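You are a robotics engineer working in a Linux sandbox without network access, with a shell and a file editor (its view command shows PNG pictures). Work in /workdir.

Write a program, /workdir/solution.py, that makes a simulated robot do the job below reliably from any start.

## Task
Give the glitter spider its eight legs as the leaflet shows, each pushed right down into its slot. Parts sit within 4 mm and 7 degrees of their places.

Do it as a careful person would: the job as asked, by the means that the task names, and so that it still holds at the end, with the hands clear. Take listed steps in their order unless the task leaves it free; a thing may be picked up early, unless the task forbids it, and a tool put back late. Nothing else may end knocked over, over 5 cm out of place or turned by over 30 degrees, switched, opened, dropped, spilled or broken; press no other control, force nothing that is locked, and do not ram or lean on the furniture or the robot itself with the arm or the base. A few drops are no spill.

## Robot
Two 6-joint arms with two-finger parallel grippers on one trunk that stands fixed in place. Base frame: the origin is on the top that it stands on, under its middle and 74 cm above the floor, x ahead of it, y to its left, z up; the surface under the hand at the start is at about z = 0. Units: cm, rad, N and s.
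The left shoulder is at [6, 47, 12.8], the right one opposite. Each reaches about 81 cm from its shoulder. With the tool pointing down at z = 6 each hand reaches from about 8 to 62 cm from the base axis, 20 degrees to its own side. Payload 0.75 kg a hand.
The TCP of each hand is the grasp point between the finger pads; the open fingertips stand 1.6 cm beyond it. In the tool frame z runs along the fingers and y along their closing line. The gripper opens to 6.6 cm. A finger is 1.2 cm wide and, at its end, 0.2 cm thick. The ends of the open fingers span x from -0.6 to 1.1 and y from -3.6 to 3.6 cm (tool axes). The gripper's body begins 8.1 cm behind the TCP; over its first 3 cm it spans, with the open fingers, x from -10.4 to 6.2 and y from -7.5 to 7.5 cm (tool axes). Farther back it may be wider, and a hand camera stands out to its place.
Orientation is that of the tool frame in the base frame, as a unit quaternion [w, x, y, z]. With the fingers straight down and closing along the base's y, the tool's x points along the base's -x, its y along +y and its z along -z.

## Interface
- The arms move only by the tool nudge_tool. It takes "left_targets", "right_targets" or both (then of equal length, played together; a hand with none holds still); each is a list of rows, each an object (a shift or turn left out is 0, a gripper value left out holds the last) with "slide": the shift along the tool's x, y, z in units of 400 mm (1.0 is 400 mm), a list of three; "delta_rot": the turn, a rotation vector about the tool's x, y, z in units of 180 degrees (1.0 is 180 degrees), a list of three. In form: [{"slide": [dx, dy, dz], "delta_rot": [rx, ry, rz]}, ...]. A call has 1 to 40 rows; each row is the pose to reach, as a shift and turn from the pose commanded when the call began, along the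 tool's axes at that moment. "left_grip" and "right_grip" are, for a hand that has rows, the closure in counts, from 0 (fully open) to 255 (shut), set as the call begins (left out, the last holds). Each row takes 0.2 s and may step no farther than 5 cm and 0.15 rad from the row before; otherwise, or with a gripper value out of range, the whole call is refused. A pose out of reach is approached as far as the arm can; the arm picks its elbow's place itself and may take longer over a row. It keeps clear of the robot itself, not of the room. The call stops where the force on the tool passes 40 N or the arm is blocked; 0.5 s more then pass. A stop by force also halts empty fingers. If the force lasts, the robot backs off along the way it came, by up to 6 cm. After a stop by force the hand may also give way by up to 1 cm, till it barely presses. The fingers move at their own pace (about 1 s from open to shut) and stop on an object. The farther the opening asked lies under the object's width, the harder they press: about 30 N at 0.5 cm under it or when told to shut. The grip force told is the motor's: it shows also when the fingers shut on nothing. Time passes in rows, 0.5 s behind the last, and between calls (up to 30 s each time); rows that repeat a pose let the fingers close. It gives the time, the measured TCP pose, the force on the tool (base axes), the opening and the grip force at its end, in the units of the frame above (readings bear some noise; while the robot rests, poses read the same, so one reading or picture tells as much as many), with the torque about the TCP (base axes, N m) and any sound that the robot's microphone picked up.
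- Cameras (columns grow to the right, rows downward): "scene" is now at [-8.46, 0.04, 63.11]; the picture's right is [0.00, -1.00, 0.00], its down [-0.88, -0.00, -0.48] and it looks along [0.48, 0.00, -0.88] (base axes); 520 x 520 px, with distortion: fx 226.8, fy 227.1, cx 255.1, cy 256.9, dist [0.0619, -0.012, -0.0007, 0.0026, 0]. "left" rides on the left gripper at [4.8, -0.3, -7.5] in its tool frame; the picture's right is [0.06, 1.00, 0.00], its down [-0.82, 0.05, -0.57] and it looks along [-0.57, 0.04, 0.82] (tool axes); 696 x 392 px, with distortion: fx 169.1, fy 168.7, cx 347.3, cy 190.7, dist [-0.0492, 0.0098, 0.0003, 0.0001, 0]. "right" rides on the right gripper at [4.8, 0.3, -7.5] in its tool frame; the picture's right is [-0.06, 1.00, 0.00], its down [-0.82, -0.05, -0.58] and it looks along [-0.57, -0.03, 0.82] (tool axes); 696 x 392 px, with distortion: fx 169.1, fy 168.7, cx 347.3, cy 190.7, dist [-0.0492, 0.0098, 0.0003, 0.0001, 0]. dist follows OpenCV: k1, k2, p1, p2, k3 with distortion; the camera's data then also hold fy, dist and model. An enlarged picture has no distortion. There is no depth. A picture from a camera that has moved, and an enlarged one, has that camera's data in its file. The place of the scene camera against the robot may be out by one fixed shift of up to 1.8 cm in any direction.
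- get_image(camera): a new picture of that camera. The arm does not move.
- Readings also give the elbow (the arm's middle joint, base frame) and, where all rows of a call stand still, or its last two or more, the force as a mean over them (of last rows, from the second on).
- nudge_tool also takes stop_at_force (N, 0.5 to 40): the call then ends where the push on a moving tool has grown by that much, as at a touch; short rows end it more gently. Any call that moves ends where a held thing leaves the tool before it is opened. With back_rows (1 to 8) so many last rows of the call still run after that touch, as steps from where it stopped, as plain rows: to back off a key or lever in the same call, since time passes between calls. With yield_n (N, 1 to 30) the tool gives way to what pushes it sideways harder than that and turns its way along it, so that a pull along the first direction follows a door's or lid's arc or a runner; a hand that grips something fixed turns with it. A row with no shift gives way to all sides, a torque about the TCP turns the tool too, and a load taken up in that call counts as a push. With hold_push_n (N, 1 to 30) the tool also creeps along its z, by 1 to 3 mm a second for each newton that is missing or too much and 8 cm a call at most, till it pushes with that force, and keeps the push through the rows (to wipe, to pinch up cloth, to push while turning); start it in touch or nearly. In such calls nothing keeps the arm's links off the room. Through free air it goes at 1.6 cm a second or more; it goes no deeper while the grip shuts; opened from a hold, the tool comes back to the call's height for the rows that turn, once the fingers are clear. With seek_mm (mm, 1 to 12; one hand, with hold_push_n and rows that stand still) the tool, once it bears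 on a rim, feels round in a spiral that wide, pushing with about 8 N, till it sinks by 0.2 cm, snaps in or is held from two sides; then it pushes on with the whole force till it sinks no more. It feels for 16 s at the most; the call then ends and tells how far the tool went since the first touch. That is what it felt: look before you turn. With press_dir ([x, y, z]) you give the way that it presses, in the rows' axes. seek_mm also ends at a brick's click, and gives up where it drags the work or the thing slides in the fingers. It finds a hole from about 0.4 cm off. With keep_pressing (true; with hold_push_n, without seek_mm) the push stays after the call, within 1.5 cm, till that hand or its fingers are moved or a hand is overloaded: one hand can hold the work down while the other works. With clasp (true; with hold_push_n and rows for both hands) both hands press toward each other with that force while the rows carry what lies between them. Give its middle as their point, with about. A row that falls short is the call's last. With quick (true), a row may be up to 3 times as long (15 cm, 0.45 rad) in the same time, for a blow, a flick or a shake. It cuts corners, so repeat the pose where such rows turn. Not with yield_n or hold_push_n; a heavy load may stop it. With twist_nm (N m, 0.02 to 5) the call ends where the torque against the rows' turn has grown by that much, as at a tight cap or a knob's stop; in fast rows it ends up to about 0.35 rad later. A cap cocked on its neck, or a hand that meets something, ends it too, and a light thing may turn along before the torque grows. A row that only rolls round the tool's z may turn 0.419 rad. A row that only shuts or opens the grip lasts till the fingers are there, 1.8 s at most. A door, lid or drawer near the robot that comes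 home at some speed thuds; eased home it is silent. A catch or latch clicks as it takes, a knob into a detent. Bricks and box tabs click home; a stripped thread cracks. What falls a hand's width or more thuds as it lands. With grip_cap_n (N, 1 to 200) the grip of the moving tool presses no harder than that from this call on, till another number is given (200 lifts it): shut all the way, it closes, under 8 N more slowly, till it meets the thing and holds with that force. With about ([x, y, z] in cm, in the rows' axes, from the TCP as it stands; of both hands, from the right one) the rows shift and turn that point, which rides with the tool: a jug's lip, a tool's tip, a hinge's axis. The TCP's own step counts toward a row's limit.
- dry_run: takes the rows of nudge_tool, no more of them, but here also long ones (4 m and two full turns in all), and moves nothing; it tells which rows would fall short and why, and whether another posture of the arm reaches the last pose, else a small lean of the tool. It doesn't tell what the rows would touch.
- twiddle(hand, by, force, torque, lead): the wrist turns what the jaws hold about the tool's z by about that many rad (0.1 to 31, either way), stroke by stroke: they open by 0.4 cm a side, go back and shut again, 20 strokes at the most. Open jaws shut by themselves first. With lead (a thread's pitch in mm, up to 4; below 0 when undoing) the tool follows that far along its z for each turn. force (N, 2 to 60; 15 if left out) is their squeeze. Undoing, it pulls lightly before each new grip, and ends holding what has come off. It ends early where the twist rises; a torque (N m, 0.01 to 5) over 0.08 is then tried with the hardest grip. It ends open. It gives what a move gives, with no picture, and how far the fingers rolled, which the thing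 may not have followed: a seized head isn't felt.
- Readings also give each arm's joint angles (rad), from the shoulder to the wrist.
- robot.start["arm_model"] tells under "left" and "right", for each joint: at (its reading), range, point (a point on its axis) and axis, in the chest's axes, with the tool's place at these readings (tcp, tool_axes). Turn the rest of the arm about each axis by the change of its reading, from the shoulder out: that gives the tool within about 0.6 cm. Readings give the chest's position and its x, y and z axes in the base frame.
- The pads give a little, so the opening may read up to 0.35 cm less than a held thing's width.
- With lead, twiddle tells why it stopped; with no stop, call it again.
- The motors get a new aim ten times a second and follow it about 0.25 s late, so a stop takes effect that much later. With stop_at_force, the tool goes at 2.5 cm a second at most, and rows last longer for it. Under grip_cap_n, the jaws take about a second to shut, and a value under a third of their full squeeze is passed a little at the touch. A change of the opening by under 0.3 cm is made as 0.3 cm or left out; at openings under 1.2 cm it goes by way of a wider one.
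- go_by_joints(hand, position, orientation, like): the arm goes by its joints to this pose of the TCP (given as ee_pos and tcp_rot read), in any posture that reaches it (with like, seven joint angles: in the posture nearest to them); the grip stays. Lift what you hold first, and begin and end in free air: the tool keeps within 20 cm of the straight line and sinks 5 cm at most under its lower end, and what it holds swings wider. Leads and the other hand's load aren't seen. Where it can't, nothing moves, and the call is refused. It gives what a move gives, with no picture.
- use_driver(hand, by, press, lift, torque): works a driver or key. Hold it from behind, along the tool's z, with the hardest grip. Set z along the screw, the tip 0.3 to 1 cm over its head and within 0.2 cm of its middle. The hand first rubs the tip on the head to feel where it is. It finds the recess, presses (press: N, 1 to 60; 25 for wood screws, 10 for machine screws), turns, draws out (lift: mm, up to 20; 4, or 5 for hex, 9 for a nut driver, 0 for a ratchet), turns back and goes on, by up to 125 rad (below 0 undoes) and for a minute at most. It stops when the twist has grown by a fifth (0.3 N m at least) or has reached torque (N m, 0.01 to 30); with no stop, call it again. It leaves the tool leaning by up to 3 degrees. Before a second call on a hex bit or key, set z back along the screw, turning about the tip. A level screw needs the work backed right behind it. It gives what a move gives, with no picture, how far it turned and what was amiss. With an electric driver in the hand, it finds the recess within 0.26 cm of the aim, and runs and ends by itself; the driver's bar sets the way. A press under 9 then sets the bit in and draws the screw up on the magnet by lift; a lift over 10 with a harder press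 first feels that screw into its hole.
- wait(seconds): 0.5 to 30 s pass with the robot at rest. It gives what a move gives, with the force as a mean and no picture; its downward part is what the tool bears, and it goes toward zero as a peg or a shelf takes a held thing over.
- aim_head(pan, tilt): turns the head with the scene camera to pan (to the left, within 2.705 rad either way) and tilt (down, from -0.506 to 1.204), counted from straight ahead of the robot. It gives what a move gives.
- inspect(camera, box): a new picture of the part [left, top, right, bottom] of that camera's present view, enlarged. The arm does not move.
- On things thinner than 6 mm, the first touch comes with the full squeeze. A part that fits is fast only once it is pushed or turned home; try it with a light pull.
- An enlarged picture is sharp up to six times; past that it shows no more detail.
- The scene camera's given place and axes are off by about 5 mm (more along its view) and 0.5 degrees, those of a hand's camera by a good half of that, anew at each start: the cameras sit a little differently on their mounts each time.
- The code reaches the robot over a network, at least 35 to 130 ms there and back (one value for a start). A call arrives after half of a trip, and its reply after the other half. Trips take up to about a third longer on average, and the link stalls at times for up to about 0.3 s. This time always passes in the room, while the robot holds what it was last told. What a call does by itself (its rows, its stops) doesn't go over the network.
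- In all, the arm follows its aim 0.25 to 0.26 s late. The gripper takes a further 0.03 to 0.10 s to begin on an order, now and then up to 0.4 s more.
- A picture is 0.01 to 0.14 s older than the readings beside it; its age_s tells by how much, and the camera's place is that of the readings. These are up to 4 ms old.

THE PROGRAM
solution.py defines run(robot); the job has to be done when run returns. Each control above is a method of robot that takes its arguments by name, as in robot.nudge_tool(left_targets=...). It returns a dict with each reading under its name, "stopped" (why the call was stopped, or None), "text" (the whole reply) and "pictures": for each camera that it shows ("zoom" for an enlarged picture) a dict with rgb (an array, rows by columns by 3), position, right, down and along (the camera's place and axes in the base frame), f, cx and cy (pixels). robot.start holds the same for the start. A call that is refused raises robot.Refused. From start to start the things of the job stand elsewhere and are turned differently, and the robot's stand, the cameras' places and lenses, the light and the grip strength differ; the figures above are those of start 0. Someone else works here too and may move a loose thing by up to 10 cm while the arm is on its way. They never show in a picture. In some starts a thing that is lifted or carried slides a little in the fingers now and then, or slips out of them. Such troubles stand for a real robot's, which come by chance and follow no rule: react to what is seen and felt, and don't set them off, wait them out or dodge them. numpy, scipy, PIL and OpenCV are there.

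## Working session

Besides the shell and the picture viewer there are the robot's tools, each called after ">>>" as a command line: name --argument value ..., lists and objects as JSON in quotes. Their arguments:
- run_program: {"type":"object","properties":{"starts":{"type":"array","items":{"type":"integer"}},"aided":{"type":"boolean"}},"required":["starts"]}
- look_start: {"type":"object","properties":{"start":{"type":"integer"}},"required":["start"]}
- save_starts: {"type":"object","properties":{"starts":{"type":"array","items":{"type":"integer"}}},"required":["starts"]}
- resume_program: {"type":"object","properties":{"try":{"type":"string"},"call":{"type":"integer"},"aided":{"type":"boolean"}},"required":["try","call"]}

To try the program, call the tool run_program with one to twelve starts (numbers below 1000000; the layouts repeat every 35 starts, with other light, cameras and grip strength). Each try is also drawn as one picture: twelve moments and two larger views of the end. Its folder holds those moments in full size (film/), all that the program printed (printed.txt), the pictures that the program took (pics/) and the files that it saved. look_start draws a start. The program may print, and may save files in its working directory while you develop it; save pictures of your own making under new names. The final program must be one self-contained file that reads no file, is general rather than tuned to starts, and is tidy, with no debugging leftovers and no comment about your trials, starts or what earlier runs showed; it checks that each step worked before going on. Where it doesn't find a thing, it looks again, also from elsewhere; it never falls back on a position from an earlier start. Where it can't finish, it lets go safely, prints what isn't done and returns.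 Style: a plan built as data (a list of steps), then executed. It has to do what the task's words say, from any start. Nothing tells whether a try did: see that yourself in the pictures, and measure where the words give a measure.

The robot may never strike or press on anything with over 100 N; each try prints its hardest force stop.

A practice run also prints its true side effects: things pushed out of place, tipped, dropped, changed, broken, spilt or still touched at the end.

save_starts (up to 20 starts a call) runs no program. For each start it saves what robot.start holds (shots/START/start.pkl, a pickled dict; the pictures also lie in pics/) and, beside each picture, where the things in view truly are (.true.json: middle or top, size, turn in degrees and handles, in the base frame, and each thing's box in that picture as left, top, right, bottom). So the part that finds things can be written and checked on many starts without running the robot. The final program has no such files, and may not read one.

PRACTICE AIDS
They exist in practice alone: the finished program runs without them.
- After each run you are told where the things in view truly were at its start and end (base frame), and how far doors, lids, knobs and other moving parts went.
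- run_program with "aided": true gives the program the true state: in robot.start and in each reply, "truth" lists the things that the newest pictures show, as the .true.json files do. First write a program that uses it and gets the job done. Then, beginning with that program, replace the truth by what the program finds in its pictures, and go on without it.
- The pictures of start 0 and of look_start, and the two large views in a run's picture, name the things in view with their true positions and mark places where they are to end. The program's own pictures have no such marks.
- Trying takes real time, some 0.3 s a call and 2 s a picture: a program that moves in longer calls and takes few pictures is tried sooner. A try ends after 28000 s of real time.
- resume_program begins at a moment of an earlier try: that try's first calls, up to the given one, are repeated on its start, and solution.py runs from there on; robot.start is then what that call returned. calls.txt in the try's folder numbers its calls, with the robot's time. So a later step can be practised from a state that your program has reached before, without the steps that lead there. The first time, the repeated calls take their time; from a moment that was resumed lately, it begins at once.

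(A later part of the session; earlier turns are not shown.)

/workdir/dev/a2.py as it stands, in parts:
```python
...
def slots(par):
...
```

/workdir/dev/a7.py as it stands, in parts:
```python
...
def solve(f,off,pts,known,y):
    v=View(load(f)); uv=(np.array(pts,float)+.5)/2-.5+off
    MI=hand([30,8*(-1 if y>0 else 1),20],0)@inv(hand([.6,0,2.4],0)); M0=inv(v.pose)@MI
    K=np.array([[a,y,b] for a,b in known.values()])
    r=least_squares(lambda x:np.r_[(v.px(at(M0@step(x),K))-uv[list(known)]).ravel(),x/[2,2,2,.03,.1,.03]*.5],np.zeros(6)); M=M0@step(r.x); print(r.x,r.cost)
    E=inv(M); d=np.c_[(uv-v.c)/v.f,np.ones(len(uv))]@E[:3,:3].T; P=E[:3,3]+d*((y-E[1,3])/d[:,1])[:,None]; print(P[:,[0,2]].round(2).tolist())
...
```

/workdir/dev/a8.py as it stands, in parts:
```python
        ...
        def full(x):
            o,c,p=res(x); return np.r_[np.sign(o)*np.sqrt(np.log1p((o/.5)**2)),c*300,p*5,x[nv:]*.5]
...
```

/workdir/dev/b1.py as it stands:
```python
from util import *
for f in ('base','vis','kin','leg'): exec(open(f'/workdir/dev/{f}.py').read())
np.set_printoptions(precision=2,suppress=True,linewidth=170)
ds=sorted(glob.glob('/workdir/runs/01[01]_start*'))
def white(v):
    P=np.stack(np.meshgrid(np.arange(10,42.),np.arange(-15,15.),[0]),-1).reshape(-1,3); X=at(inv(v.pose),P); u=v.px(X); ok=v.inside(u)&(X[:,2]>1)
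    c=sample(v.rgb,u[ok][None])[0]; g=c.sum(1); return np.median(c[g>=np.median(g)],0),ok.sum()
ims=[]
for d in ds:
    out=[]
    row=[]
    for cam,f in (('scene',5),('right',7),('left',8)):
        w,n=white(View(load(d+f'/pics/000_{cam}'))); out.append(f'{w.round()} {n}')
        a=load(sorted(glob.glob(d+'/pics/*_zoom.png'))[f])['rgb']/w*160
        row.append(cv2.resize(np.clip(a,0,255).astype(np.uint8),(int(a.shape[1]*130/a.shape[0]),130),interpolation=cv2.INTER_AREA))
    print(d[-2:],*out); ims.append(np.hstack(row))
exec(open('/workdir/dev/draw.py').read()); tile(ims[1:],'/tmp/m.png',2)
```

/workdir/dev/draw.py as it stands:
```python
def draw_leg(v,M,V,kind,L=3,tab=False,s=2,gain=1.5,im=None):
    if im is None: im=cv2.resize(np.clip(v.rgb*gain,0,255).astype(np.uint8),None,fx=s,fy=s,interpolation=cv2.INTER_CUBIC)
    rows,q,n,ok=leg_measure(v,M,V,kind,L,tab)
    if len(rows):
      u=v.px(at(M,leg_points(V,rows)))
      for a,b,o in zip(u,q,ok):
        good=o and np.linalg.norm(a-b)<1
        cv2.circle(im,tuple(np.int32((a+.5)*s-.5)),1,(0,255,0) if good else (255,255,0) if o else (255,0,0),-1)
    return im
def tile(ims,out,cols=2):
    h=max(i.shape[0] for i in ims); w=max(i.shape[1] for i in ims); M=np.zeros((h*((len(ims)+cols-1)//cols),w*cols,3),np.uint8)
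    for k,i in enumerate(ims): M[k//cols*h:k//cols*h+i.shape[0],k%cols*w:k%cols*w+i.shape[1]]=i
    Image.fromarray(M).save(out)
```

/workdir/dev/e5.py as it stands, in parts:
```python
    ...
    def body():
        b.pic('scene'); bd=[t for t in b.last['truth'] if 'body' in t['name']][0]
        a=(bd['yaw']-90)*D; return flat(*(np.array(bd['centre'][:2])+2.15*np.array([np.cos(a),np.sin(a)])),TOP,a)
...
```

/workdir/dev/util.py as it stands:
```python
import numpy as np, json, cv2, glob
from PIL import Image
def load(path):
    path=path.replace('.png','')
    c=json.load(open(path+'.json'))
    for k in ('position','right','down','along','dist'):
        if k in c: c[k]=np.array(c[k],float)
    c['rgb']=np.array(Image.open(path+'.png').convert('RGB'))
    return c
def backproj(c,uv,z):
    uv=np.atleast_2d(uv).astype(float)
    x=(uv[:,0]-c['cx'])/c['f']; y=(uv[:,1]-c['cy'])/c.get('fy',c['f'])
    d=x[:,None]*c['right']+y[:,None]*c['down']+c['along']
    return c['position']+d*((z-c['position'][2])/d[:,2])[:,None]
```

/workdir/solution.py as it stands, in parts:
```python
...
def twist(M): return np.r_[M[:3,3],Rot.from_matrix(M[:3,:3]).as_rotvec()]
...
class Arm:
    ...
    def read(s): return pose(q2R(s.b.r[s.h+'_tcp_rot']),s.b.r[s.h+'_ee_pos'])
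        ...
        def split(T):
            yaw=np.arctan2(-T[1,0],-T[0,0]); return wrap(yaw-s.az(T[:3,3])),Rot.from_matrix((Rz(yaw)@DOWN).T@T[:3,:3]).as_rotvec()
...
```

View /tmp/m.png

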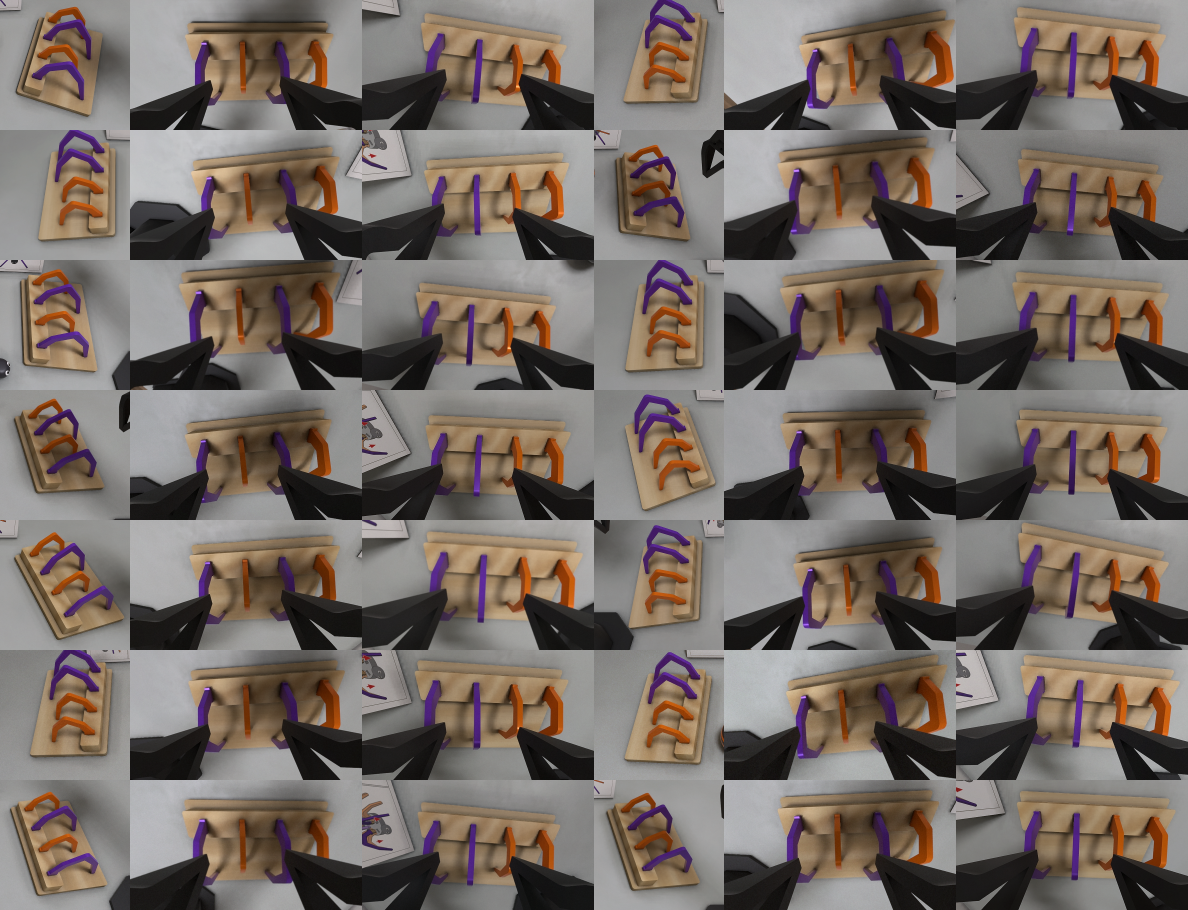

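```bash
cd /workdir
sed -n 1,200p runs/009_start0/printed.txt | cut -c1-330 | sed -n '/inhand/,$p' | sed -n '1,22p;44,64p'; python3 - <<'E'
import json
L=[json.loads(l) for l in open('/workdir/runs/009_start0/log.jsonl')]
ix=[i for i,l in enumerate(L) if 'hold_push_n' in l['args']]
for i in ix[2:]:
    for l in L[i-3:i+6]:
        if l['name']=='nudge_tool':
            h='left' if 'left_targets' in l['args'] else 'right'; r=l['r']
            print(l['n'],h,[round(x*40,2) for x in l['args'][h+'_targets']['slide']],r[h+'_ee_pos'],r[h+'_wrist_force'],r[h+'_width'],r['stopped'],list(l['args'])[:3])
    print()
print(L[ix[0]]['r']['text']); print(L[ix[0]]['r'].keys())
E
```

```text
 inhand 125 194 0.17 [-0.4  0.5  2.8  0.3  1.2 -0.3]
  see 0.88 301 0.13 [ 0.9  0.3 -0.1 -0.1  0.2  0.1]
  see 0 285 0.11 [-0.4 -0.5  0.2  0.2 -0.2 -0.1]
  see 0 262 0.1 [ 0.1 -0.2  0.4  0.1 -0.  -0. ]
 hover [-0.1 -0.  24.6  0.2  0.1  0. ]
 z 2.1 [ 0.4 -0.5 19.4 -0.4 -0.  -0.1] [-0.7, -2.3, -0.3] None 
 z 1.7 [ 0.   0.5 17.3 -0.2  0.2 -0.1] [1.1, 1.1, 0.8] None 
 z 1.2 [ 1.4  0.6 10.3  0.2  0.2 -0.1] [0.9, 3.1, 0.6] None 
 z 0.6 [ 1.2  0.6  8.2  0.3  0.1 -0.1] [0.3, 1.2, 3.3] None 
 z 0 [-0.2  0.2  1.  -0.1 -0.2  0.3] [-1.2, -2.6, 1.7] None 
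 z -0.4 [-0.8  0.5 -1.8  0.1 -0.2  0.3] [1.7, 0.7, 6.7] None 
 z -0.8 [-0.9  0.9 -1.9  0.4  0.1 -0. ] [0.8, 0.6, 12.3] None 
 push [-1.   1.4 -1.9  1.2  0.4 -0.1] [-2.6, -4.9, 21.3] None ight joints allow a turn about the tool's z of: [1.222, -4.712]
chest position: [-0.0, 0.0, 12.79]
chest axes: [[1.0, 0.0, 0.0002], [0.0, 1.0, 0.0], [-0.0002, 0.0, 1.0]]
head pan, tilt: [0.005, 1.072]
  see 0.77 268 0.11 [ 0.1  0.4 -0.2 -0.1  0.4  0.1]
 leg 0.39 42 106 0.26 [14.5 -8.4 27.  -5.1 -0.4 -4.9]
 leg 0 82 155 0.16 [ -7.9   2.3 -17.8   3.5   0.2   4. ]
 leg 0 81 92 0.11 [-9.9  1.2 -6.5  1.7  0.8  0.9]
 at [-0.  -0.2  1.6  0.2  0.1  0.1]
 inhand 141 184 0.12 [ 0.7 -0.8  1.4 -0.   0.5  0.3]
 leg 0 84 86 0.14 [ 0.6  0.3 -0.9  0.1 -0.9 -0. ]
 at [ 0.5  0.5  0.2  0.2 -0.2 -0.3]
 inhand 137 165 0.13 [-0.4  0.1 -1.  -0.6  1.4  0.1]
  see 0.68 231 0.14 [ 3.3 -3.3  0.4 -0.2  0.8  0.2]
  see 0 189 0.12 [-0.5 -0.4  0.2  0.3 -0.3 -0. ]
  see 0 191 0.14 [ 0.  -0.2  0.2 -0.   0.  -0. ]
 hover [ 1.5 -1.2 27.1 -0.1 -0.1 -0.2]
 hover [ 1.  -1.  27.9 -0.  -0.  -0.2]
 hover [ 0.1 -0.4 26.8 -0.  -0.   0.3]
 z 2.1 [-2.5  2.1 23.1  0.4  0.6  0.2] [-1.1, 0.0, -0.4] None 
 z 1.7 [-0.8  0.7 17.5  0.3  0.1 -0. ] [-0.9, -0.9, 0.7] None 
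 z 1.2 [-0.6  0.1 12.   0.1  0.  -0.1] [0.3, 2.3, 1.7] None 
 z 0.6 [-0.5  0.2  7.3  0.3  0.2  0.1] [0.3, 1.3, 1.4] None 
 z 0 [-0.7  0.4  2.2  0.   0.1  0. ] [0.1, 2.4, 2.1] None 
 z -0.4 [-0.6  0.4  0.5  0.2  0.3  0. ] [-0.5, 1.4, 11.3] None 
 z -0.8 [-0.9  0.7  0.6  0.2  0.4 -0.1] [-3.0, -4.5, 18.6] None 
 push [-0.9  0.8  0.6  0.3  0.5 -0.1] [-3.3, -4.6, 20.4] None ight joints allow a turn about the tool's z of: [0.698, -5.236]
chest position: [-0.0, 0.0, 12.79]
chest axes: [[1.0, 0.0, 0.0002], [0.0, 1.0, 0.0], [-0.0002, 0.0, 1.0]]
head pan, tilt: [0.005, 1.072]
  see 0.59 193 0.12 [ 0.2 11.5 -0.3 -0.1  0.7  5.7]
159 right [-0.01, -0.05, 0.62] [27.72, -0.81, 5.11] [-0.5, 1.4, 11.3] 0.71 None ['stop_at_force', 'right_targets']
160 right [0.01, -0.05, 0.85] [27.73, -0.78, 5.11] [-3.0, -4.5, 18.6] 0.71 None ['stop_at_force', 'right_targets']
162 right [0.0, 0.0, 0.0] [27.74, -0.78, 5.11] [-3.3, -4.6, 20.4] 0.71 None ['hold_push_n', 'right_targets']
164 right [0.0, 0.0, 0.0] [27.21, -0.73, 4.8] [-5.8, -5.9, 17.0] 1.68 None ['right_targets', 'right_grip']
165 right [-0.21, 0.0, -2.99] [27.58, -1.29, 5.31] [-1.2, -4.2, -4.5] 1.83 None ['right_targets']
166 right [-0.1, -0.3, -7.51] [27.41, -0.91, 11.87] [0.5, 1.1, -2.3] 1.81 None ['right_targets']

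208 left [-0.02, -0.03, 0.52] [27.23, 5.87, 5.41] [-0.2, 1.6, 12.5] 0.71 None ['stop_at_force', 'left_targets']
209 left [-0.02, -0.03, 0.91] [27.25, 5.86, 5.39] [-3.6, 6.6, 21.5] 0.71 None ['stop_at_force', 'left_targets']
211 left [0.0, 0.0, 0.0] [27.25, 5.86, 5.38] [-2.3, 5.7, 20.6] 0.71 None ['hold_push_n', 'left_targets']
213 left [0.0, 0.0, 0.0] [26.71, 5.67, 4.92] [-5.1, 4.2, 13.7] 1.7 None ['left_targets', 'left_grip']
214 left [-0.14, 0.1, -3.0] [26.89, 6.4, 5.61] [-1.0, 1.8, -2.2] 1.81 None ['left_targets']
215 left [0.13, 0.45, -7.34] [26.96, 6.0, 12.69] [0.1, 0.3, -2.6] 1.83 None ['left_targets']

clock: 111.9
left_ee_pos: [25.11, 34.28, 26.11]
left_tcp_rot: [-0.021, -0.003, 1.0, -0.001]
left_wrist_force: [0.6, -1.3, -0.7]
left_mean force: [0.22, 0.01, 0.05]
left_moment: [-0.03, 0.0, 0.0]
left_width: 1.47
left_gripper_force: 0.1
left_joint angles: [0.565, -0.4, 0.0, 1.859, 0.024, 1.717, 0.574]
left_elbow: [0.81, 50.3, 42.79]
right_ee_pos: [29.23, 0.3, 4.49]
right_tcp_rot: [0.018, 0.291, 0.956, -0.018]
right_wrist_force: [-2.6, -4.9, 21.3]
right_mean force: [-1.27, -3.28, 18.41]
right_moment: [-0.26, 0.07, 0.05]
right_width: 0.71
right_gripper_force: 29.7
right_joint angles: [1.129, 0.716, 0.0, 1.096, -0.04, 1.361, 1.728]
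right_elbow: [16.3, -25.1, 31.59]
right joints allow a turn about the tool's z of: [1.222, -4.712]
chest position: [-0.0, 0.0, 12.79]
chest axes: [[1.0, 0.0, 0.0002], [0.0, 1.0, 0.0], [-0.0002, 0.0, 1.0]]
head pan, tilt: [0.005, 1.072]
dict_keys(['stopped', 'text', 'clock', 'left_ee_pos', 'left_tcp_rot', 'left_wrist_force', 'left_mean force', 'left_moment', 'left_width', 'left_gripper_force', 'left_joint angles', 'left_elbow', 'right_ee_pos', 'right_tcp_rot', 'right_wrist_force', 'right_mean force', 'right_moment', 'right_width', 'right_gripper_force', 'right_joint angles', 'right_elbow', "right joints allow a turn about the tool's z of", 'chest position', 'chest axes', 'head pan, tilt', 'truth'])
```

```bash
mkdir -p /workdir/src; cd /workdir
cat > src/1_kit.py <<'E'
"""Gives the glitter spider its eight legs, in the order of the leaflet.

The scene camera finds the body and the legs. The body is slid to where both arms can work on it,
and each arm learns its own errors by looking at the slots. Each leg is then drawn from its board,
steered into its slot by the hand's camera, pushed home and checked. Units: cm, rad, N.
"""
import itertools
from collections import namedtuple

import cv2
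import numpy as np
from scipy.optimize import least_squares
from scipy.spatial.transform import Rotation

DEG = np.pi / 180

# ---------------------------------------------------------------------------------------- the kit

# Body frame: the middle of the slotted top, x toward the head.
BODY_TOP, BODY_RADIUS = 3.0, 4.7
SLOT_RING, SLOT_LENGTH, SLOT_WIDTH = 3.03, 1.7, 0.9
HEAD, HEAD_RADIUS = np.array([6.35, 0, -0.8]), 2.25
TAIL, TAIL_RADIUS = np.array([-8.7, 0, 0.5]), 4.4

# Each slot's bearing from the head and the leg that the leaflet gives it: long is purple, short orange.
Slot = namedtuple("Slot", "name bearing kind")
SLOTS = [Slot(f"{row} {side}", sign * bearing * DEG, kind)
         for row, bearing, kind in (("rear", 140, "long"), ("third", 107, "short"),
                                    ("second", 73, "short"), ("front", 40, "long"))
         for side, sign in (("left", 1), ("right", -1))]

# Leg frame: on the tab's axis at the underside of the collar, x toward the foot, z up.
LEG_THICKNESS, TAB_DEPTH, BOARD_TOP = 0.8, 2.0, 4.2
ROOT = [(-.98, .9), (-.98, 0), (-.8, 0), (-.8, -1.8), (-.7, -2), (.7, -2), (.8, -1.8), (.8, 0), (1.2, 0), (1.2, .9)]
OUTLINE = {
    "long": np.array(ROOT + [(.96, .9), (2.04, 4.39), (4.94, 6.75), (8.29, 3.28), (10.82, -2.72), (11.1, -2.96),
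                             (11.5, -2.85), (11.55, -2.45), (9.31, 3.89), (5.51, 8.41), (5.17, 8.6), (4.78, 8.59),
                             (4.4, 8.32), (.76, 5.22), (-.7, .9)]),
    "short": np.array(ROOT + [(.99, .9), (1.84, 3.13), (3.95, 4.59), (6.5, 2.24), (8.45, -2.75), (8.72, -2.97),
                              (9.1, -2.9), (9.17, -2.46), (7.56, 2.86), (4.55, 6.2), (4.18, 6.39), (3.75, 6.34),
                              (3.41, 6.09), (.61, 4.05), (-.7, .9)]),
}
SPINE = {"long": np.array([(0, .45), (1.4, 4.8), (4.97, 7.7), (8.8, 3.6), (11.1, -2.4)]),
         "short": np.array([(0, .45), (1.22, 3.6), (3.98, 5.5), (7.03, 2.55), (8.75, -2.4)])}

# A leg somewhere in the room.
Leg = namedtuple("Leg", "kind pose")


# ------------------------------------------------------------------------------------------ poses

def pose(rotation=np.eye(3), position=(0, 0, 0)):
    matrix = np.eye(4)
    matrix[:3, :3], matrix[:3, 3] = rotation, position
    return matrix


def level(x=0.0, y=0.0, z=0.0, yaw=0.0):
    c, s = np.cos(yaw), np.sin(yaw)
    return pose([[c, -s, 0], [s, c, 0], [0, 0, 1]], (x, y, z))


def from_twist(twist):
    """The pose with this shift (three numbers) and rotation vector (three more)."""
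    return pose(Rotation.from_rotvec(twist[3:]).as_matrix(), twist[:3])


def inverse(frame):
    return pose(frame[:3, :3].T, -frame[:3, :3].T @ frame[:3, 3])


def offset(frame, other):
    """The twist that leads from one pose to the other, in the axes of the first."""
    between = inverse(frame) @ other
    return np.r_[between[:3, 3], Rotation.from_matrix(between[:3, :3]).as_rotvec()]


def place(frame, points):
    return np.asarray(points, float) @ frame[:3, :3].T + frame[:3, 3]


def heading(frame):
    return np.arctan2(frame[1, 0], frame[0, 0])


def wrap(angle):
    return (angle + np.pi) % (2 * np.pi) - np.pi


def raised(frame, height):
    return level(z=height) @ frame


def hand(x, y, z, yaw):
    """A tool that points down, with its camera looking along the yaw."""
    return level(x, y, z, yaw) @ np.diag([-1.0, 1, -1, 1])


def seat(slot):
    """A seated leg's pose in the body frame."""
    return level(yaw=slot.bearing) @ level(SLOT_RING)


def upright(profile, y=0.0):
    """Points (x, z) of a leg's side view as points of the leg frame."""
    return np.c_[profile[:, 0], np.full(len(profile), y), profile[:, 1]]


def ring(radius, bearings, z=0.0):
    return np.c_[radius * np.cos(bearings), radius * np.sin(bearings), np.full(len(bearings), z)]


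def corners(middle, half):
    return np.array(middle) + np.array(list(itertools.product((-1, 1), repeat=3))) * half


def along(line, count):
    """Evenly spaced points on a polyline."""
    run = np.r_[0, np.cumsum(np.linalg.norm(np.diff(line, axis=0), axis=1))]
    return np.stack([np.interp(np.linspace(0, run[-1], count), run, column) for column in line.T], 1)


E
cat > src/2_see.py <<'E'
# --------------------------------------------------------------------------------------- pictures

def ramp(value, low, high):
    return np.clip((value - low) / (high - low), 0, 1)


def shade(rgb, name):
    """How much (0 to 1) white-balanced colours look like a long leg, a short leg or the dark of the body."""
    r, g, b = rgb[..., 0], rgb[..., 1], rgb[..., 2]
    if name == "long":
        return ramp((b - g) / (b + g + 12), .10, .22) * ramp((r - g) / (r + g + 12), 0, .06)
    if name == "short":
        return ramp((r - g) / (r + g + 12), .19, .27) * ramp((r - b) / (r + b + 12), .42, .55)
    return ramp(rgb.mean(-1), 95, 70) * (1 - shade(rgb, "long")) * (1 - shade(rgb, "short"))


def sample(image, pixels):
    pixels = np.float32(pixels)
    return cv2.remap(image, pixels[..., 0], pixels[..., 1], cv2.INTER_LINEAR, borderMode=cv2.BORDER_REPLICATE)


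class View:
    """A picture with its camera's lens and pose."""

    def __init__(self, picture, gain=1.0):
        self.rgb = np.float32(picture["rgb"] * np.float32(gain))
        self.size = np.array(self.rgb.shape[1::-1])
        self.focal = np.array([picture["f"], picture.get("fy", picture["f"])])
        self.centre = np.array([picture["cx"], picture["cy"]])
        self.lens = np.zeros(5) if picture.get("dist") is None else np.array(picture["dist"], float)
        u, _, v = np.linalg.svd(np.array([picture["right"], picture["down"], picture["along"]], float).T)
        self.pose = pose(u @ v, picture["position"])
        self.shades = {}

    def pixels(self, points):
        local = place(inverse(self.pose), points)
        depth = np.maximum(local[..., 2], 1e-3)
        x, y = local[..., 0] / depth, local[..., 1] / depth
        k1, k2, p1, p2, k3 = self.lens
        r2 = np.minimum(x * x + y * y, 8)
        swell = 1 + r2 * (k1 + r2 * (k2 + r2 * k3))
        return np.stack([x * swell + 2 * p1 * x * y + p2 * (r2 + 2 * x * x),
                         y * swell + 2 * p2 * x * y + p1 * (r2 + 2 * y * y)], -1) * self.focal + self.centre

    def holds(self, pixels, margin=0.0):
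        return ((pixels >= margin) & (pixels <= self.size - 1 - margin)).all(-1)

    def shade(self, name):
        if name not in self.shades:
            self.shades[name] = np.float32(shade(cv2.GaussianBlur(self.rgb, (0, 0), 0.8), name))
        return self.shades[name]

    def box(self, points, margin=0):
        pixels = self.pixels(points)
        low = np.clip(pixels.min(0) - margin, 0, self.size - 20)
        return [int(value) for value in (*low, *np.clip(pixels.max(0) + margin, low + 20, self.size))]

    def white_balance(self):
        """The gains that turn the table a neutral grey."""
        pixels = self.pixels(grid((8, 42), (-16, 16), 1.0))
        shown = self.holds(pixels)
        colours = sample(self.rgb, pixels)[shown] if shown.sum() > 100 else self.rgb.reshape(-1, 3)
        light = colours.sum(1)
        return 160 / np.median(colours[light >= np.median(light)], 0)


def grid(xs, ys, cell):
    x, y = np.meshgrid(np.arange(xs[0], xs[1], cell), np.arange(ys[0], ys[1], cell), indexing="ij")
    return np.stack([x, y, 0 * x], -1)


# ---------------------------------------------------------------------------------- coarse search

def scan(views, marks, stances, xs, ys, cell, most=1):
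    """The best (score, pose) of a thing that may stand in any of the stances anywhere over xs by ys.

    Marks are (points of the thing, shade, weight): each should show that shade, or not, if the weight is negative.
    """
    pad = int(max(np.linalg.norm(points, axis=1).max() for points, _, _ in marks) / cell) + 2
    cells = grid((xs[0] - pad * cell, xs[1] + pad * cell), (ys[0] - pad * cell, ys[1] + pad * cell), cell)
    rows, columns = cells.shape[0] - 2 * pad, cells.shape[1] - 2 * pad
    layers = {}

    def layer(name, storey):
        if (name, storey) not in layers:
            pixels = [view.pixels(cells + [0, 0, storey * cell]) for view in views]
            layers[name, storey] = np.max([sample(view.shade(name), at) * view.holds(at)
                                           for view, at in zip(views, pixels)], 0)
        return layers[name, storey]

    best, which = np.full((rows, columns), -9, np.float32), np.zeros((rows, columns), int)
    for index, stance in enumerate(stances):
        score = np.zeros((rows, columns), np.float32)
        for points, name, weight in marks:
            for i, j, storey in np.rint(place(stance, points) / cell).astype(int):
                score += np.float32(weight / len(points)) * layer(name, storey)[pad + i:, pad + j:][:rows, :columns]
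        score = cv2.GaussianBlur(score, (0, 0), 0.8)
        which[score > best] = index
        np.maximum(best, score, out=best)
    found = []
    for _ in range(most):
        i, j = np.unravel_index(best.argmax(), best.shape)
        found.append((float(best[i, j]), level(*cells[pad + i, pad + j]) @ stances[which[i, j]]))
        cv2.circle(best, (int(j), int(i)), int(3 / cell), -9, -1)
    return found


def leg_marks(kind):
    return [(upright(along(SPINE[kind], 24)), kind, 1.0)]


def body_marks(fitted):
    """Dark slots on a light top between a dark head and tail, and the legs that are in."""
    bearings = np.array([slot.bearing for slot in SLOTS if slot not in fitted])
    between = np.array([0, 56, 90, 123, 180, -56, -90, -123]) * DEG
    round_about = np.arange(6) * 60 * DEG
    share = 0.6 / len(SLOTS)
    marks = [(HEAD + ring(1.0, round_about), "dark", 0.2), (TAIL + ring(1.6, round_about, 2.6), "dark", 0.2),
             (np.r_[ring(3.6, between), ring(1.0, round_about)], "dark", -0.7)]
    if len(bearings):
        marks.append((np.r_[ring(SLOT_RING - .4, bearings), ring(SLOT_RING + .4, bearings)], "dark",
                      share * len(bearings)))
    return marks + [(place(seat(slot), upright(along(SPINE[slot.kind], 10))), slot.kind, share) for slot in fitted]


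# ----------------------------------------------------------------------------------- fits to edges

# Points of a model's edges, where the picture has them, the edges' normals there, and which were found.
Edges = namedtuple("Edges", "points pixels normals found")
Fit = namedtuple("Fit", "pose count share")


def behind_leg(kind, eye, points):
    """Which points a leg hides from the eye, all in the leg's frame."""
    outline, ray = OUTLINE[kind], points - eye
    across = np.where(np.abs(ray[:, 1]) < 1e-9, 1e-9, ray[:, 1])
    faces = (np.array([[-1], [1]]) * (LEG_THICKNESS / 2 - .01) - eye[1]) / across
    enter = np.maximum(faces.min(0), 0)[:, None]
    leave = np.minimum(faces.max(0), 1 - .06 / np.linalg.norm(ray, axis=1))[:, None]
    side, start = np.roll(outline, -1, 0) - outline, outline - eye[[0, 2]]
    cross = ray[:, [0]] * side[:, 1] - ray[:, [2]] * side[:, 0]
    cross = np.where(np.abs(cross) < 1e-12, 1e-12, cross)
    on_ray = (start[:, 0] * side[:, 1] - start[:, 1] * side[:, 0]) / cross
    on_side = (start[:, 0] * ray[:, [2]] - start[:, 1] * ray[:, [0]]) / cross
    meets = (on_side >= 0) & (on_side < 1)
    pierced = (meets & (on_ray > enter) & (on_ray < leave)).any(1)
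    ends_inside = (meets & (on_ray > leave)).sum(1) % 2 == 1
    return (enter < leave)[:, 0] & (pierced | ends_inside)


def in_sight(view, points, legs):
    clear = np.ones(len(points), bool)
    for leg in legs:
        to_leg = inverse(leg.pose)
        clear &= ~behind_leg(leg.kind, place(to_leg, view.pose[:3, 3]), place(to_leg, points))
    return clear


def cross_sections(view, frame, points, tangents, outward, length):
    """The picture's colours on short lines across a model's edges, from inside to outside."""
    pixels = view.pixels(place(frame, points))
    tangent = view.pixels(place(frame, points + .01 * tangents)) - pixels
    tangent /= np.linalg.norm(tangent, axis=1)[:, None] + 1e-12
    normals = np.c_[-tangent[:, 1], tangent[:, 0]]
    normals[((view.pixels(place(frame, points + .01 * outward)) - pixels) * normals).sum(1) < 0] *= -1
    steps = np.arange(-length, length + .01, .25)
    lines = pixels[:, None] + steps[None, :, None] * normals[:, None]
    colours = sum(sample(view.rgb, lines + k * tangent[:, None]) for k in (-1, 0, 1)) / 3
    return pixels, normals, steps, colours


def peaks(steps, contrast, merit):
    """For each line the place of the best edge, to a fraction of a pixel, with its index and its contrast."""
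    index = np.arange(len(merit)), merit.argmax(1)
    near = np.abs(steps - steps[index[1]][:, None]) < 1.5
    weight = np.maximum(contrast - .35 * contrast[index][:, None], 0) * near + 1e-9
    return (weight * steps).sum(1) / weight.sum(1), index, contrast[index]


def body_edges(fitted, legs):
    """Measures the rims of the free slots and of the top, where none of these legs is in the way."""
    points, tangents = [], []
    slot_corners = np.array([[-1, -1, 0], [1, -1, 0], [1, 1, 0], [-1, 1, 0]]) * [SLOT_LENGTH / 2, SLOT_WIDTH / 2, 0]
    for slot in SLOTS:
        rim = place(seat(slot), slot_corners)
        for a, b, count in zip(rim, np.roll(rim, -1, 0), (10, 6, 10, 6)) if slot not in fitted else ():
            points += [a + part * (b - a) for part in np.linspace(.12, .88, count)]
            tangents += [(b - a) / np.linalg.norm(b - a)] * count
    bearings = np.r_[32:150:3, 212:330:3] * DEG
    points = np.array(points + list(ring(BODY_RADIUS, bearings)))
    tangents = np.array(tangents + list(ring(1, bearings + np.pi / 2)))
    darker = np.cross([0, 0, 1], tangents)
    darker[-len(bearings):] *= -1

    def measure(view, frame, reach):
        keep = view.holds(view.pixels(place(frame, points)), reach + 2)
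        for aside in (.08, -.12):
            keep &= in_sight(view, place(frame, points + aside * darker), legs(frame))
        if not keep.any():
            return None
        pixels, normals, steps, colours = cross_sections(view, frame, points[keep], tangents[keep], darker[keep],
                                                         reach + 1)
        grey = colours.mean(2)
        contrast = grey[:, :-4] - grey[:, 4:]
        shift, _, strength = peaks(steps[2:-2], contrast, contrast)
        return Edges(points[keep], pixels + shift[:, None] * normals, normals, strength > 8)

    return measure


def leg_contour(kind, eye):
    """Points on a leg's edges as seen from the eye: their tangents, outward ways and whether they bound the leg."""
    outline, half = OUTLINE[kind], LEG_THICKNESS / 2
    sides = np.roll(outline, -1, 0) - outline
    lengths = np.linalg.norm(sides, axis=1)
    normals = np.c_[sides[:, 1], -sides[:, 0]] / lengths[:, None]
    facing = ((eye[[0, 2]] - outline) * normals).sum(1) > 0
    rows = []
    for i, (corner, (dx, dz), (nx, nz)) in enumerate(zip(outline, sides, normals)):
        for y in (-half, half):
            if (eye[1] * np.sign(y) > half) != facing[i] and lengths[i] > .3:
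                count = max(1, int(lengths[i] / (.125 if i < len(ROOT) else .25)))
                for part in ((np.arange(count) + .5) / count * (lengths[i] - .16) + .08) / lengths[i]:
                    rows.append((corner[0] + part * dx, y, corner[1] + part * dz, -nz, 0, nx, nx, np.sign(y), nz, 1))
        bounds = facing[i] != facing[i - 1]
        if bounds or (facing[i] and normals[i] @ normals[i - 1] < .6):
            ox, oz = normals[i] + normals[i - 1]
            rows += [(corner[0], y, corner[1], 0, 1, 0, ox, 0, oz, bounds) for y in np.linspace(-.26, .26, 7)]
    rows = np.array(rows, float)
    return rows[:, :3], rows[:, 3:6], rows[:, 6:9], rows[:, 9] > 0


def leg_edges(kind, bare_tab=False, others=()):
    """Measures a leg's edges; those of its colourless tab only if that is out of any slot."""

    def measure(view, frame, reach):
        eye = place(inverse(frame), view.pose[:3, 3])
        points, tangents, outward, bounds = leg_contour(kind, eye)
        on_tab = (points[:, 0] < 3) & (points[:, 2] < -.03)
        on_seam = (points[:, 0] < 3) & (np.abs(points[:, 2]) <= .03)
        keep = ~behind_leg(kind, eye, points) & (bare_tab | ~(on_tab | on_seam))
        keep &= view.holds(view.pixels(place(frame, points)), reach + 3) & in_sight(view, place(frame, points), others)
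        if not keep.any():
            return None
        on_tab, on_seam, bounds = on_tab[keep], on_seam[keep], (bounds & ~on_tab & ~on_seam)[keep]
        pixels, normals, steps, colours = cross_sections(view, frame, points[keep], tangents[keep], outward[keep],
                                                         reach + 2.5)
        contrast, steps = np.linalg.norm(colours[:, 12:-8] - colours[:, 8:-12], axis=2), steps[10:-10]
        tint = shade(colours, kind)
        inner, outer = tint[:, :-20], tint[:, 20:]
        gate = np.select([bounds[:, None], on_seam[:, None], on_tab[:, None]],
                         [inner * (1 - outer), np.abs(inner - outer), (1 - inner) * (1 - outer)], inner * outer)
        shift, index, strength = peaks(steps, contrast, contrast * gate * np.exp(-.7 * (steps / reach) ** 2))
        found = (gate[index] > .4) & (strength > 6) & (bounds | on_seam | (reach < 5))
        return Edges(points[keep], pixels + shift[:, None] * normals, normals, found)

    return measure


def fit(measure, views, guess, spread, reaches=(16, 10, 6, 4, 2.5, 2.5)):
    """Moves a model from the guess, which may be out by about the spread (a twist), till its edges match."""
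    frame, stiffness = guess, np.diag(1 / np.square(spread))
    for reach in reaches:
        seen = [(view, edges) for view in views for edges in [measure(view, frame, reach)] if edges is not None]
        if not seen:
            return Fit(guess, 0, 0.0)
        found = np.concatenate([edges.found for _, edges in seen])

        def misses(trial):
            return np.concatenate([((edges.pixels - view.pixels(place(trial, edges.points))) * edges.normals).sum(1)
                                   for view, edges in seen])

        for narrowing in (2, 3.5, 5, 6.5):
            miss = misses(frame)
            slopes = np.stack([(miss - misses(frame @ from_twist(axis * 1e-4))) / 1e-4 for axis in np.eye(6)], 1)
            weight = found / (1 + (miss * narrowing / reach) ** 2) / .6 ** 2
            frame = frame @ from_twist(np.linalg.solve(slopes.T @ (slopes * weight[:, None]) + stiffness,
                                                       slopes.T @ (weight * miss) - stiffness @ offset(guess, frame)))
    matched = found & (np.abs(misses(frame)) < 0.9)
    return Fit(frame, int(matched.sum()), float(matched.mean()))


E
cat > dev/lib.py <<'E'
import glob,time,sys,json
from util import load
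from PIL import Image
for f in sorted(glob.glob('/workdir/src/[0-9]_*.py')): exec(compile(open(f).read(),f,'exec'))
np.set_printoptions(precision=2,suppress=True,linewidth=170)
U=np.array([10,10,10,57.3,57.3,57.3])
def truth(s):
    th=json.load(open(glob.glob(f'/workdir/shots/{s%35}/pics/*scene*.true.json')[0]))['things']
    b=[t for t in th if 'body' in t['name']][0]; a=(b['yaw']-90)*DEG
    MB=level(*(np.array(b['centre'][:2])+2.15*np.array([np.cos(a),np.sin(a)])),3,a); legs=[]
    for t in th:
        if 'leg' in t['name']:
            y=t['yaw']*DEG; legs.append(Leg(t['name'].split()[0],level(*t['centre'][:2],4.2,y)@level(-(t['size'][0]/2-.98))))
    return MB,legs
def draw(v,measure,M,L=3,s=1,im=None):
    if im is None: im=cv2.resize(np.clip(v.rgb,0,255).astype(np.uint8),None,fx=s,fy=s,interpolation=cv2.INTER_CUBIC)
    e=measure(v,M,L)
    if e is not None:
        for a,b,o in zip(v.pixels(place(M,e.points)),e.pixels,e.found):
            cv2.circle(im,tuple(np.int32((a+.5)*s-.5)),1,(0,255,0) if o and np.linalg.norm(a-b)<.9 else (255,255,0) if o else (255,0,0),-1)
    return im
def tile(ims,out='/tmp/m.png',cols=2,scale=1):
    ims=[cv2.resize(np.clip(i,0,255).astype(np.uint8),None,fx=scale,fy=scale,interpolation=cv2.INTER_AREA) for i in ims]
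    h=max(i.shape[0] for i in ims); w=max(i.shape[1] for i in ims); M=np.zeros((h*((len(ims)+cols-1)//cols),w*cols,3),np.uint8)
    for k,i in enumerate(ims): M[k//cols*h:k//cols*h+i.shape[0],k%cols*w:k%cols*w+i.shape[1]]=i if i.ndim==3 else i[...,None]
    Image.fromarray(M).save(out)
E
cat > dev/b2.py <<'E'
from lib import *
for d in sorted(glob.glob('/workdir/runs/01[01]_start*')):
    s=int(d.split('start')[1]); MB,legs=truth(s); z=sorted(glob.glob(d+'/pics/*_zoom.png')); t=time.time()
    gain=View(load(sorted(glob.glob(d+'/pics/*_scene.png'))[1])).white_balance(); vs=[View(load(f),gain) for f in z[:3]]
    r=scan(vs,body_marks([]),[level(z=3,yaw=a) for a in np.arange(0,360,6)*DEG],(4,52),(-30,30),.25,2)
    best=None
    for f in z[4:7]:
        v=View(load(f),gain); F=fit(body_edges([],lambda M:[]),[v],r[0][1],(2,2,2,.002,.002,.2))
        if best is None or F.count>best.count: best=F
    sh=np.r_[0,0,3-best.pose[2,3]]
    print(s,'body %.2f %.2f'%(r[0][0],r[1][0]),best.count,round(best.share,2),offset(level(yaw=0),level(*(best.pose[:3,3]-MB[:3,3]),wrap(heading(best.pose)-heading(MB))))[[0,1,2,5]]*[1,1,1,57],end=' ')
    sh=MB[:3,3]-best.pose[:3,3]
    for v in vs: v.pose[:3,3]+=sh
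    for kind in ('long','short'):
        r=scan(vs,leg_marks(kind),[level(z=4.2,yaw=a) for a in np.arange(0,360,3)*DEG],(4,56),(-50,50),.25,5)
        e=[min((offset(l.pose,M) for l in legs if l.kind==kind),key=lambda o:np.linalg.norm(o)) for _,M in r[:4]]
        print(kind,'%.2f %.2f'%(r[3][0],r[4][0]),np.abs(e).max(0)[[0,1,5]]*[1,1,57],end=' ')
    print(round(time.time()-t,1))
E
cd dev; python3 b2.py
```

```text
35 body 0.86 0.46 320 0.95 [ 0.91 -0.93  0.79  0.03] long 0.97 0.90 [0.91 0.4  3.98] short 0.93 0.92 [0.67 0.37 9.95] 1.9
36 body 0.92 0.48 296 0.88 [-0.05 -0.78  1.81 -0.51] long 0.99 0.99 [0.24 0.25 5.97] short 0.95 0.92 [  8.21   1.86 170.12] 1.7
37 body 0.91 0.51 296 0.88 [ 0.84 -0.36  1.48 -0.68] long 0.99 0.98 [0.3  0.72 6.96] short 0.92 0.92 [  7.96   2.41 163.15] 1.8
38 body 0.86 0.41 309 0.92 [ 0.77 -1.34  0.7  -0.77] long 0.99 0.98 [ 10.09   2.94 150.22] short 0.97 0.97 [  8.18   1.42 159.17] 1.7
42 body 0.95 0.47 296 0.88 [-0.44  0.73  0.63 -0.27] long 0.97 0.90 [0.49 0.23 3.98] short 0.85 0.84 [  8.02   0.55 176.09] 1.9
44 body 0.89 0.53 315 0.94 [0.12 0.57 1.22 0.15] long 1.00 0.99 [  9.93   2.17 148.23] short 0.99 0.98 [  8.03   1.65 154.2 ] 1.8
49 body 0.89 0.44 297 0.88 [1.08 0.07 0.15 0.38] long 0.99 0.98 [  9.89   2.8  140.27] short 0.98 0.97 [  8.09   2.2  155.19] 1.8
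51 body 0.88 0.43 296 0.88 [1.34 0.32 0.93 0.53] long 0.98 0.87 [0.84 0.44 2.98] short 0.89 0.88 [ 4.69  0.78 80.58] 1.8
53 body 0.87 0.48 316 0.94 [ 0.55  0.22 -0.04 -0.02] long 0.99 0.99 [0.55 0.4  6.96] short 1.00 0.94 [  8.25   1.52 159.17] 1.8
56 body 0.91 0.51 300 0.89 [-0.51 -1.47  1.   -0.8 ] long 0.97 0.90 [0.99 0.59 2.98] short 0.94 0.93 [1.04 0.32 8.95] 1.8
59 body 0.94 0.45 308 0.92 [ 0.68 -0.1   0.98  0.46] long 0.99 0.98 [0.33 0.7  1.99] short 0.97 0.95 [  8.41   0.64 165.14] 1.5
60 body 0.94 0.50 296 0.88 [ 1.36 -0.13  0.99  0.4 ] long 0.99 0.98 [  9.77   2.68 138.28] short 0.96 0.92 [  8.15   2.08 156.19] 1.6
61 body 0.92 0.48 300 0.89 [ 0.32 -0.82 -0.54 -0.33] long 0.99 0.98 [ 10.03   2.77 144.25] short 0.97 0.96 [  8.33   1.25 159.17] 1.7
65 body 0.89 0.46 324 0.96 [-0.6   0.99  1.56  0.13] long 0.97 0.89 [0.71 0.41 0.99] short 0.95 0.89 [0.74 0.4  6.96] 1.8
69 body 0.84 0.41 307 0.91 [-0.53  0.78  1.29 -0.22] long 0.98 0.98 [  9.97   2.79 144.25] short 0.97 0.93 [  6.93   1.6  105.45] 1.7
```

```bash
cd /workdir; python3 - <<'E'
s=open('src/2_see.py').read()
s=s.replace('''    return [(upright(along(SPINE[kind], 24)), kind, 1.0)]
''','''    """The leg's colour along its middle, out to its tips, and not beyond them."""
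    foot = SPINE[kind][-1]
    tips = np.array([(-.7, .3), (.9, .3), foot, SPINE[kind][2] + (0, .5)])
    beyond = np.array([(-1.7, 0), (-1.4, -.6), foot + (.7, -1.2), foot + (1.3, -.6)])
    return [(upright(along(SPINE[kind], 24)), kind, 0.7), (upright(tips), kind, 0.3), (upright(beyond), kind, -0.3)]
''').replace("int(3 / cell)","int(2 / cell)")
open('src/2_see.py','w').write(s)
E
cat > dev/b3.py <<'E'
from lib import *
for d in sorted(glob.glob('/workdir/runs/01[01]_start*')):
    s=int(d.split('start')[1]); MB,legs=truth(s); z=sorted(glob.glob(d+'/pics/*_zoom.png')); t=time.time()
    gain=View(load(sorted(glob.glob(d+'/pics/*_scene.png'))[1])).white_balance(); vs=[View(load(f),gain) for f in z[:3]]
    r=scan(vs,body_marks([]),[level(z=3,yaw=a) for a in np.arange(0,360,6)*DEG],(4,52),(-30,30),.25,2)
    best=max((fit(body_edges([],lambda M:[]),[View(load(f),gain)],r[0][1],(2,2,2,.002,.002,.2)) for f in z[4:7]),key=lambda F:F.count)
    sh=MB[:3,3]-best.pose[:3,3]
    for v in vs: v.pose[:3,3]+=sh
    print(s,end=' ')
    for kind in ('long','short'):
        r=scan(vs,leg_marks(kind),[level(z=4.2,yaw=a) for a in np.arange(0,360,3)*DEG],(4,56),(-50,50),.25,10)
        good=[];bad=[]
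        for sc,M in r:
            v=min(vs,key=lambda v:np.abs(v.pixels(place(M,[4,0,3]))-v.size/2).max())
            F=fit(leg_edges(kind),[v],M,(1,1,.2,.01,.01,.2),(8,5,3,2.5))
            e=min((offset(l.pose,F.pose) for l in legs if l.kind==kind),key=lambda o:np.linalg.norm(o))
            (good if np.linalg.norm(e[:3])<1.5 and abs(e[5])<.2 else bad).append((sc,F.share,*np.abs(e[[0,1,5]]*[1,1,57])))
        good=np.array(good); bad=np.array(bad)
        print(kind,len(good),good.min(0)[:2],bad.max(0)[:2],good.max(0)[2:],end=' ')
    print(round(time.time()-t,1))
E
cd dev; python3 b3.py
```

```text
35 long 4 [0.89 0.78] [0.77 0.46] [0.47 0.46 0.54] short 4 [0.86 0.69] [0.85 0.46] [0.4  0.5  0.32] 2.6
36 long 6 [0.79 0.77] [0.89 0.56] [0.26 0.19 0.51] short 3 [0.81 0.7 ] [0.88 0.52] [0.26 0.08 0.55] 2.6
37 long 5 [0.77 0.73] [0.84 0.53] [0.34 0.69 1.33] short 4 [0.77 0.7 ] [0.88 0.57] [0.4  0.5  1.22] 2.4
38 long 6 [0.78 0.79] [0.96 0.47] [0.38 0.71 1.21] short 4 [0.89 0.79] [0.85 0.59] [0.39 0.41 0.96] 2.4
42 long 4 [0.92 0.78] [0.8  0.42] [0.34 0.17 0.81] short 4 [0.69 0.51] [0.75 0.5 ] [0.25 0.23 2.21] 2.3
44 long 5 [0.78 0.86] [0.97 0.56] [0.27 0.57 1.3 ] short 4 [0.8  0.65] [0.85 0.52] [0.32 0.28 1.24] 2.4
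49 long 6 [0.79 0.7 ] [0.97 0.49] [0.51 0.47 4.29] short 5 [0.73 0.83] [0.86 0.57] [0.34 0.19 1.09] 2.3
51 long 4 [0.94 0.82] [0.73 0.4 ] [0.61 0.56 0.67] short 4 [0.81 0.71] [0.74 0.4 ] [0.55 0.52 0.31] 2.3
53 long 6 [0.78 0.82] [0.94 0.53] [0.36 0.32 0.96] short 5 [0.74 0.67] [0.89 0.58] [0.3  0.31 2.36] 2.4
56 long 4 [0.93 0.75] [0.76 0.47] [0.62 0.35 1.62] short 4 [0.86 0.8 ] [0.82 0.39] [0.5  0.25 1.39] 2.5
59 long 5 [0.75 0.74] [0.83 0.59] [0.34 0.39 1.01] short 5 [0.73 0.68] [0.85 0.53] [0.26 0.37 0.34] 2.5
60 long 6 [0.77 0.7 ] [0.94 0.45] [0.47 0.51 3.8 ] short 4 [0.83 0.66] [0.85 0.53] [0.2  0.37 0.41] 2.4
61 long 4 [0.91 0.82] [0.91 0.52] [0.38 0.57 0.57] short 4 [0.81 0.71] [0.84 0.57] [0.41 0.32 0.35] 2.3
65 long 5 [0.69 0.68] [0.74 0.44] [0.42 0.47 3.03] short 4 [0.92 0.63] [0.75 0.49] [0.38 0.15 0.33] 2.7
69 long 5 [0.74 0.67] [0.83 0.48] [0.69 0.62 3.99] short 4 [0.79 0.74] [0.85 0.49] [0.45 0.24 1.28] 2.6
```

```bash
cd /workdir; python3 - <<'E'
s=open('src/2_see.py').read()
s=s.replace('''    """The leg's colour along its middle, out to its tips, and not beyond them."""
    foot = SPINE[kind][-1]
''','''    """The leg's colour along its middle, out to its tips, and not beyond them; another leg may hide a part."""
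    spine, foot = upright(along(SPINE[kind], 24)), SPINE[kind][-1]
''').replace('''    return [(upright(along(SPINE[kind], 24)), kind, 0.7), (upright(tips), kind, 0.3), (upright(beyond), kind, -0.3)]
''','''    return [(spine, kind, 0.7), (upright(tips), kind, 0.3), (upright(beyond), kind, -0.3),
            (spine[::2], "short" if kind == "long" else "long", 0.35)]
''')
s+='''# ----------------------------------------------------------------------------------------- finders

def best_view(views, point):
    return min(views, key=lambda view: np.abs(view.pixels(point) / view.size - .5).max())


def find_legs(views, xs, ys, known):
    """The legs that stand in a board, the clearest first, but for the known ones."""
    stances = [level(z=BOARD_TOP, yaw=yaw) for yaw in np.arange(0, 360, 3) * DEG]
    candidates = []
    for kind in OUTLINE:
        for score, guess in scan(views, leg_marks(kind), stances, xs, ys, .25, most=14):
            view = best_view(views, place(guess, (4, 0, 3)))
            if score > .6:
                match = fit(leg_edges(kind), [view], guess, (1, 1, .2, .01, .01, .2), (8, 5, 3, 2.5))
                candidates.append((match, kind, view))
    legs = []
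    for match, kind, view in sorted(candidates, key=lambda candidate: -candidate[0].share):
        spine = place(match.pose, upright(along(SPINE[kind], 20)))
        eye = view.pose[:3, 3]
        unclaimed = in_sight(view, eye + 2 * (spine - eye), [leg for leg in known + legs if leg.kind == kind])
        if match.share > .45 and match.count > 40 and unclaimed.mean() > .55:
            legs.append(Leg(kind, match.pose))
            legs[-1].pose.flags.writeable = True; SH.append(match.share)  #dbg
    return legs


SH = []  #dbg
'''
open('src/2_see.py','w').write(s)
E
cat > dev/b4.py <<'E'
from lib import *
for d in sorted(glob.glob('/workdir/runs/01[01]_start*')):
    s=int(d.split('start')[1]); MB,legs=truth(s); z=sorted(glob.glob(d+'/pics/*_zoom.png')); t=time.time()
    gain=View(load(sorted(glob.glob(d+'/pics/*_scene.png'))[1])).white_balance(); vs=[View(load(f),gain) for f in z[:3]]
    r=scan(vs,body_marks([]),[level(z=3,yaw=a) for a in np.arange(0,360,6)*DEG],(4,52),(-30,30),.25,2)
    best=max((fit(body_edges([],lambda M:[]),[View(load(f),gain)],r[0][1],(2,2,2,.002,.002,.2)) for f in z[4:7]),key=lambda F:F.count)
    sh=MB[:3,3]-best.pose[:3,3]
    for v in vs: v.pose[:3,3]+=sh
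    SH.clear(); f=find_legs(vs,(4,56),(-50,50),[])
    e=np.array([min((offset(l.pose,F.pose) for l in legs if l.kind==F.kind),key=lambda o:np.linalg.norm(o)) for F in f])
    print(s,len(f),np.array(SH),np.abs(e).max(0)[[0,1,5]]*[1,1,57],round(time.time()-t,1))
E
cd dev; python3 b4.py
```

```text
35 8 [0.88 0.87 0.83 0.83 0.82 0.78 0.75 0.69] [0.47 0.5  0.54] 3.4
36 8 [0.95 0.95 0.92 0.86 0.86 0.77 0.71 0.65] [0.26 0.26 0.57] 3.1
37 8 [0.96 0.96 0.89 0.85 0.84 0.73 0.72 0.71] [0.4  0.69 1.22] 3.4
38 8 [0.95 0.93 0.89 0.88 0.87 0.86 0.85 0.79] [0.39 0.61 0.99] 3.4
42 8 [0.93 0.87 0.85 0.81 0.78 0.68 0.64 0.51] [0.34 0.23 2.21] 3.2
44 8 [0.96 0.94 0.94 0.92 0.92 0.91 0.9  0.65] [0.32 0.34 1.3 ] 3.3
49 8 [0.95 0.93 0.92 0.91 0.83 0.83 0.81 0.8 ] [0.34 0.19 1.13] 3.2
51 8 [0.92 0.91 0.83 0.82 0.81 0.79 0.75 0.71] [0.61 0.56 0.67] 2.9
53 8 [0.99 0.96 0.91 0.89 0.86 0.82 0.76 0.71] [0.35 0.32 0.64] 2.9
56 8 [0.94 0.87 0.86 0.83 0.82 0.81 0.8  0.75] [0.62 0.35 1.62] 3.2
59 8 [0.96 0.95 0.93 0.87 0.85 0.81 0.74 0.68] [0.34 0.37 1.01] 3.3
60 8 [0.93 0.93 0.92 0.89 0.84 0.82 0.75 0.69] [0.31 0.37 0.96] 3.2
61 8 [0.94 0.94 0.92 0.91 0.9  0.82 0.74 0.71] [0.41 0.57 0.57] 3.2
65 8 [0.91 0.84 0.83 0.82 0.8  0.78 0.77 0.63] [0.38 0.3  0.72] 3.3
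69 8 [0.93 0.86 0.86 0.85 0.82 0.78 0.77 0.75] [0.64 0.48 1.69] 3.4
```

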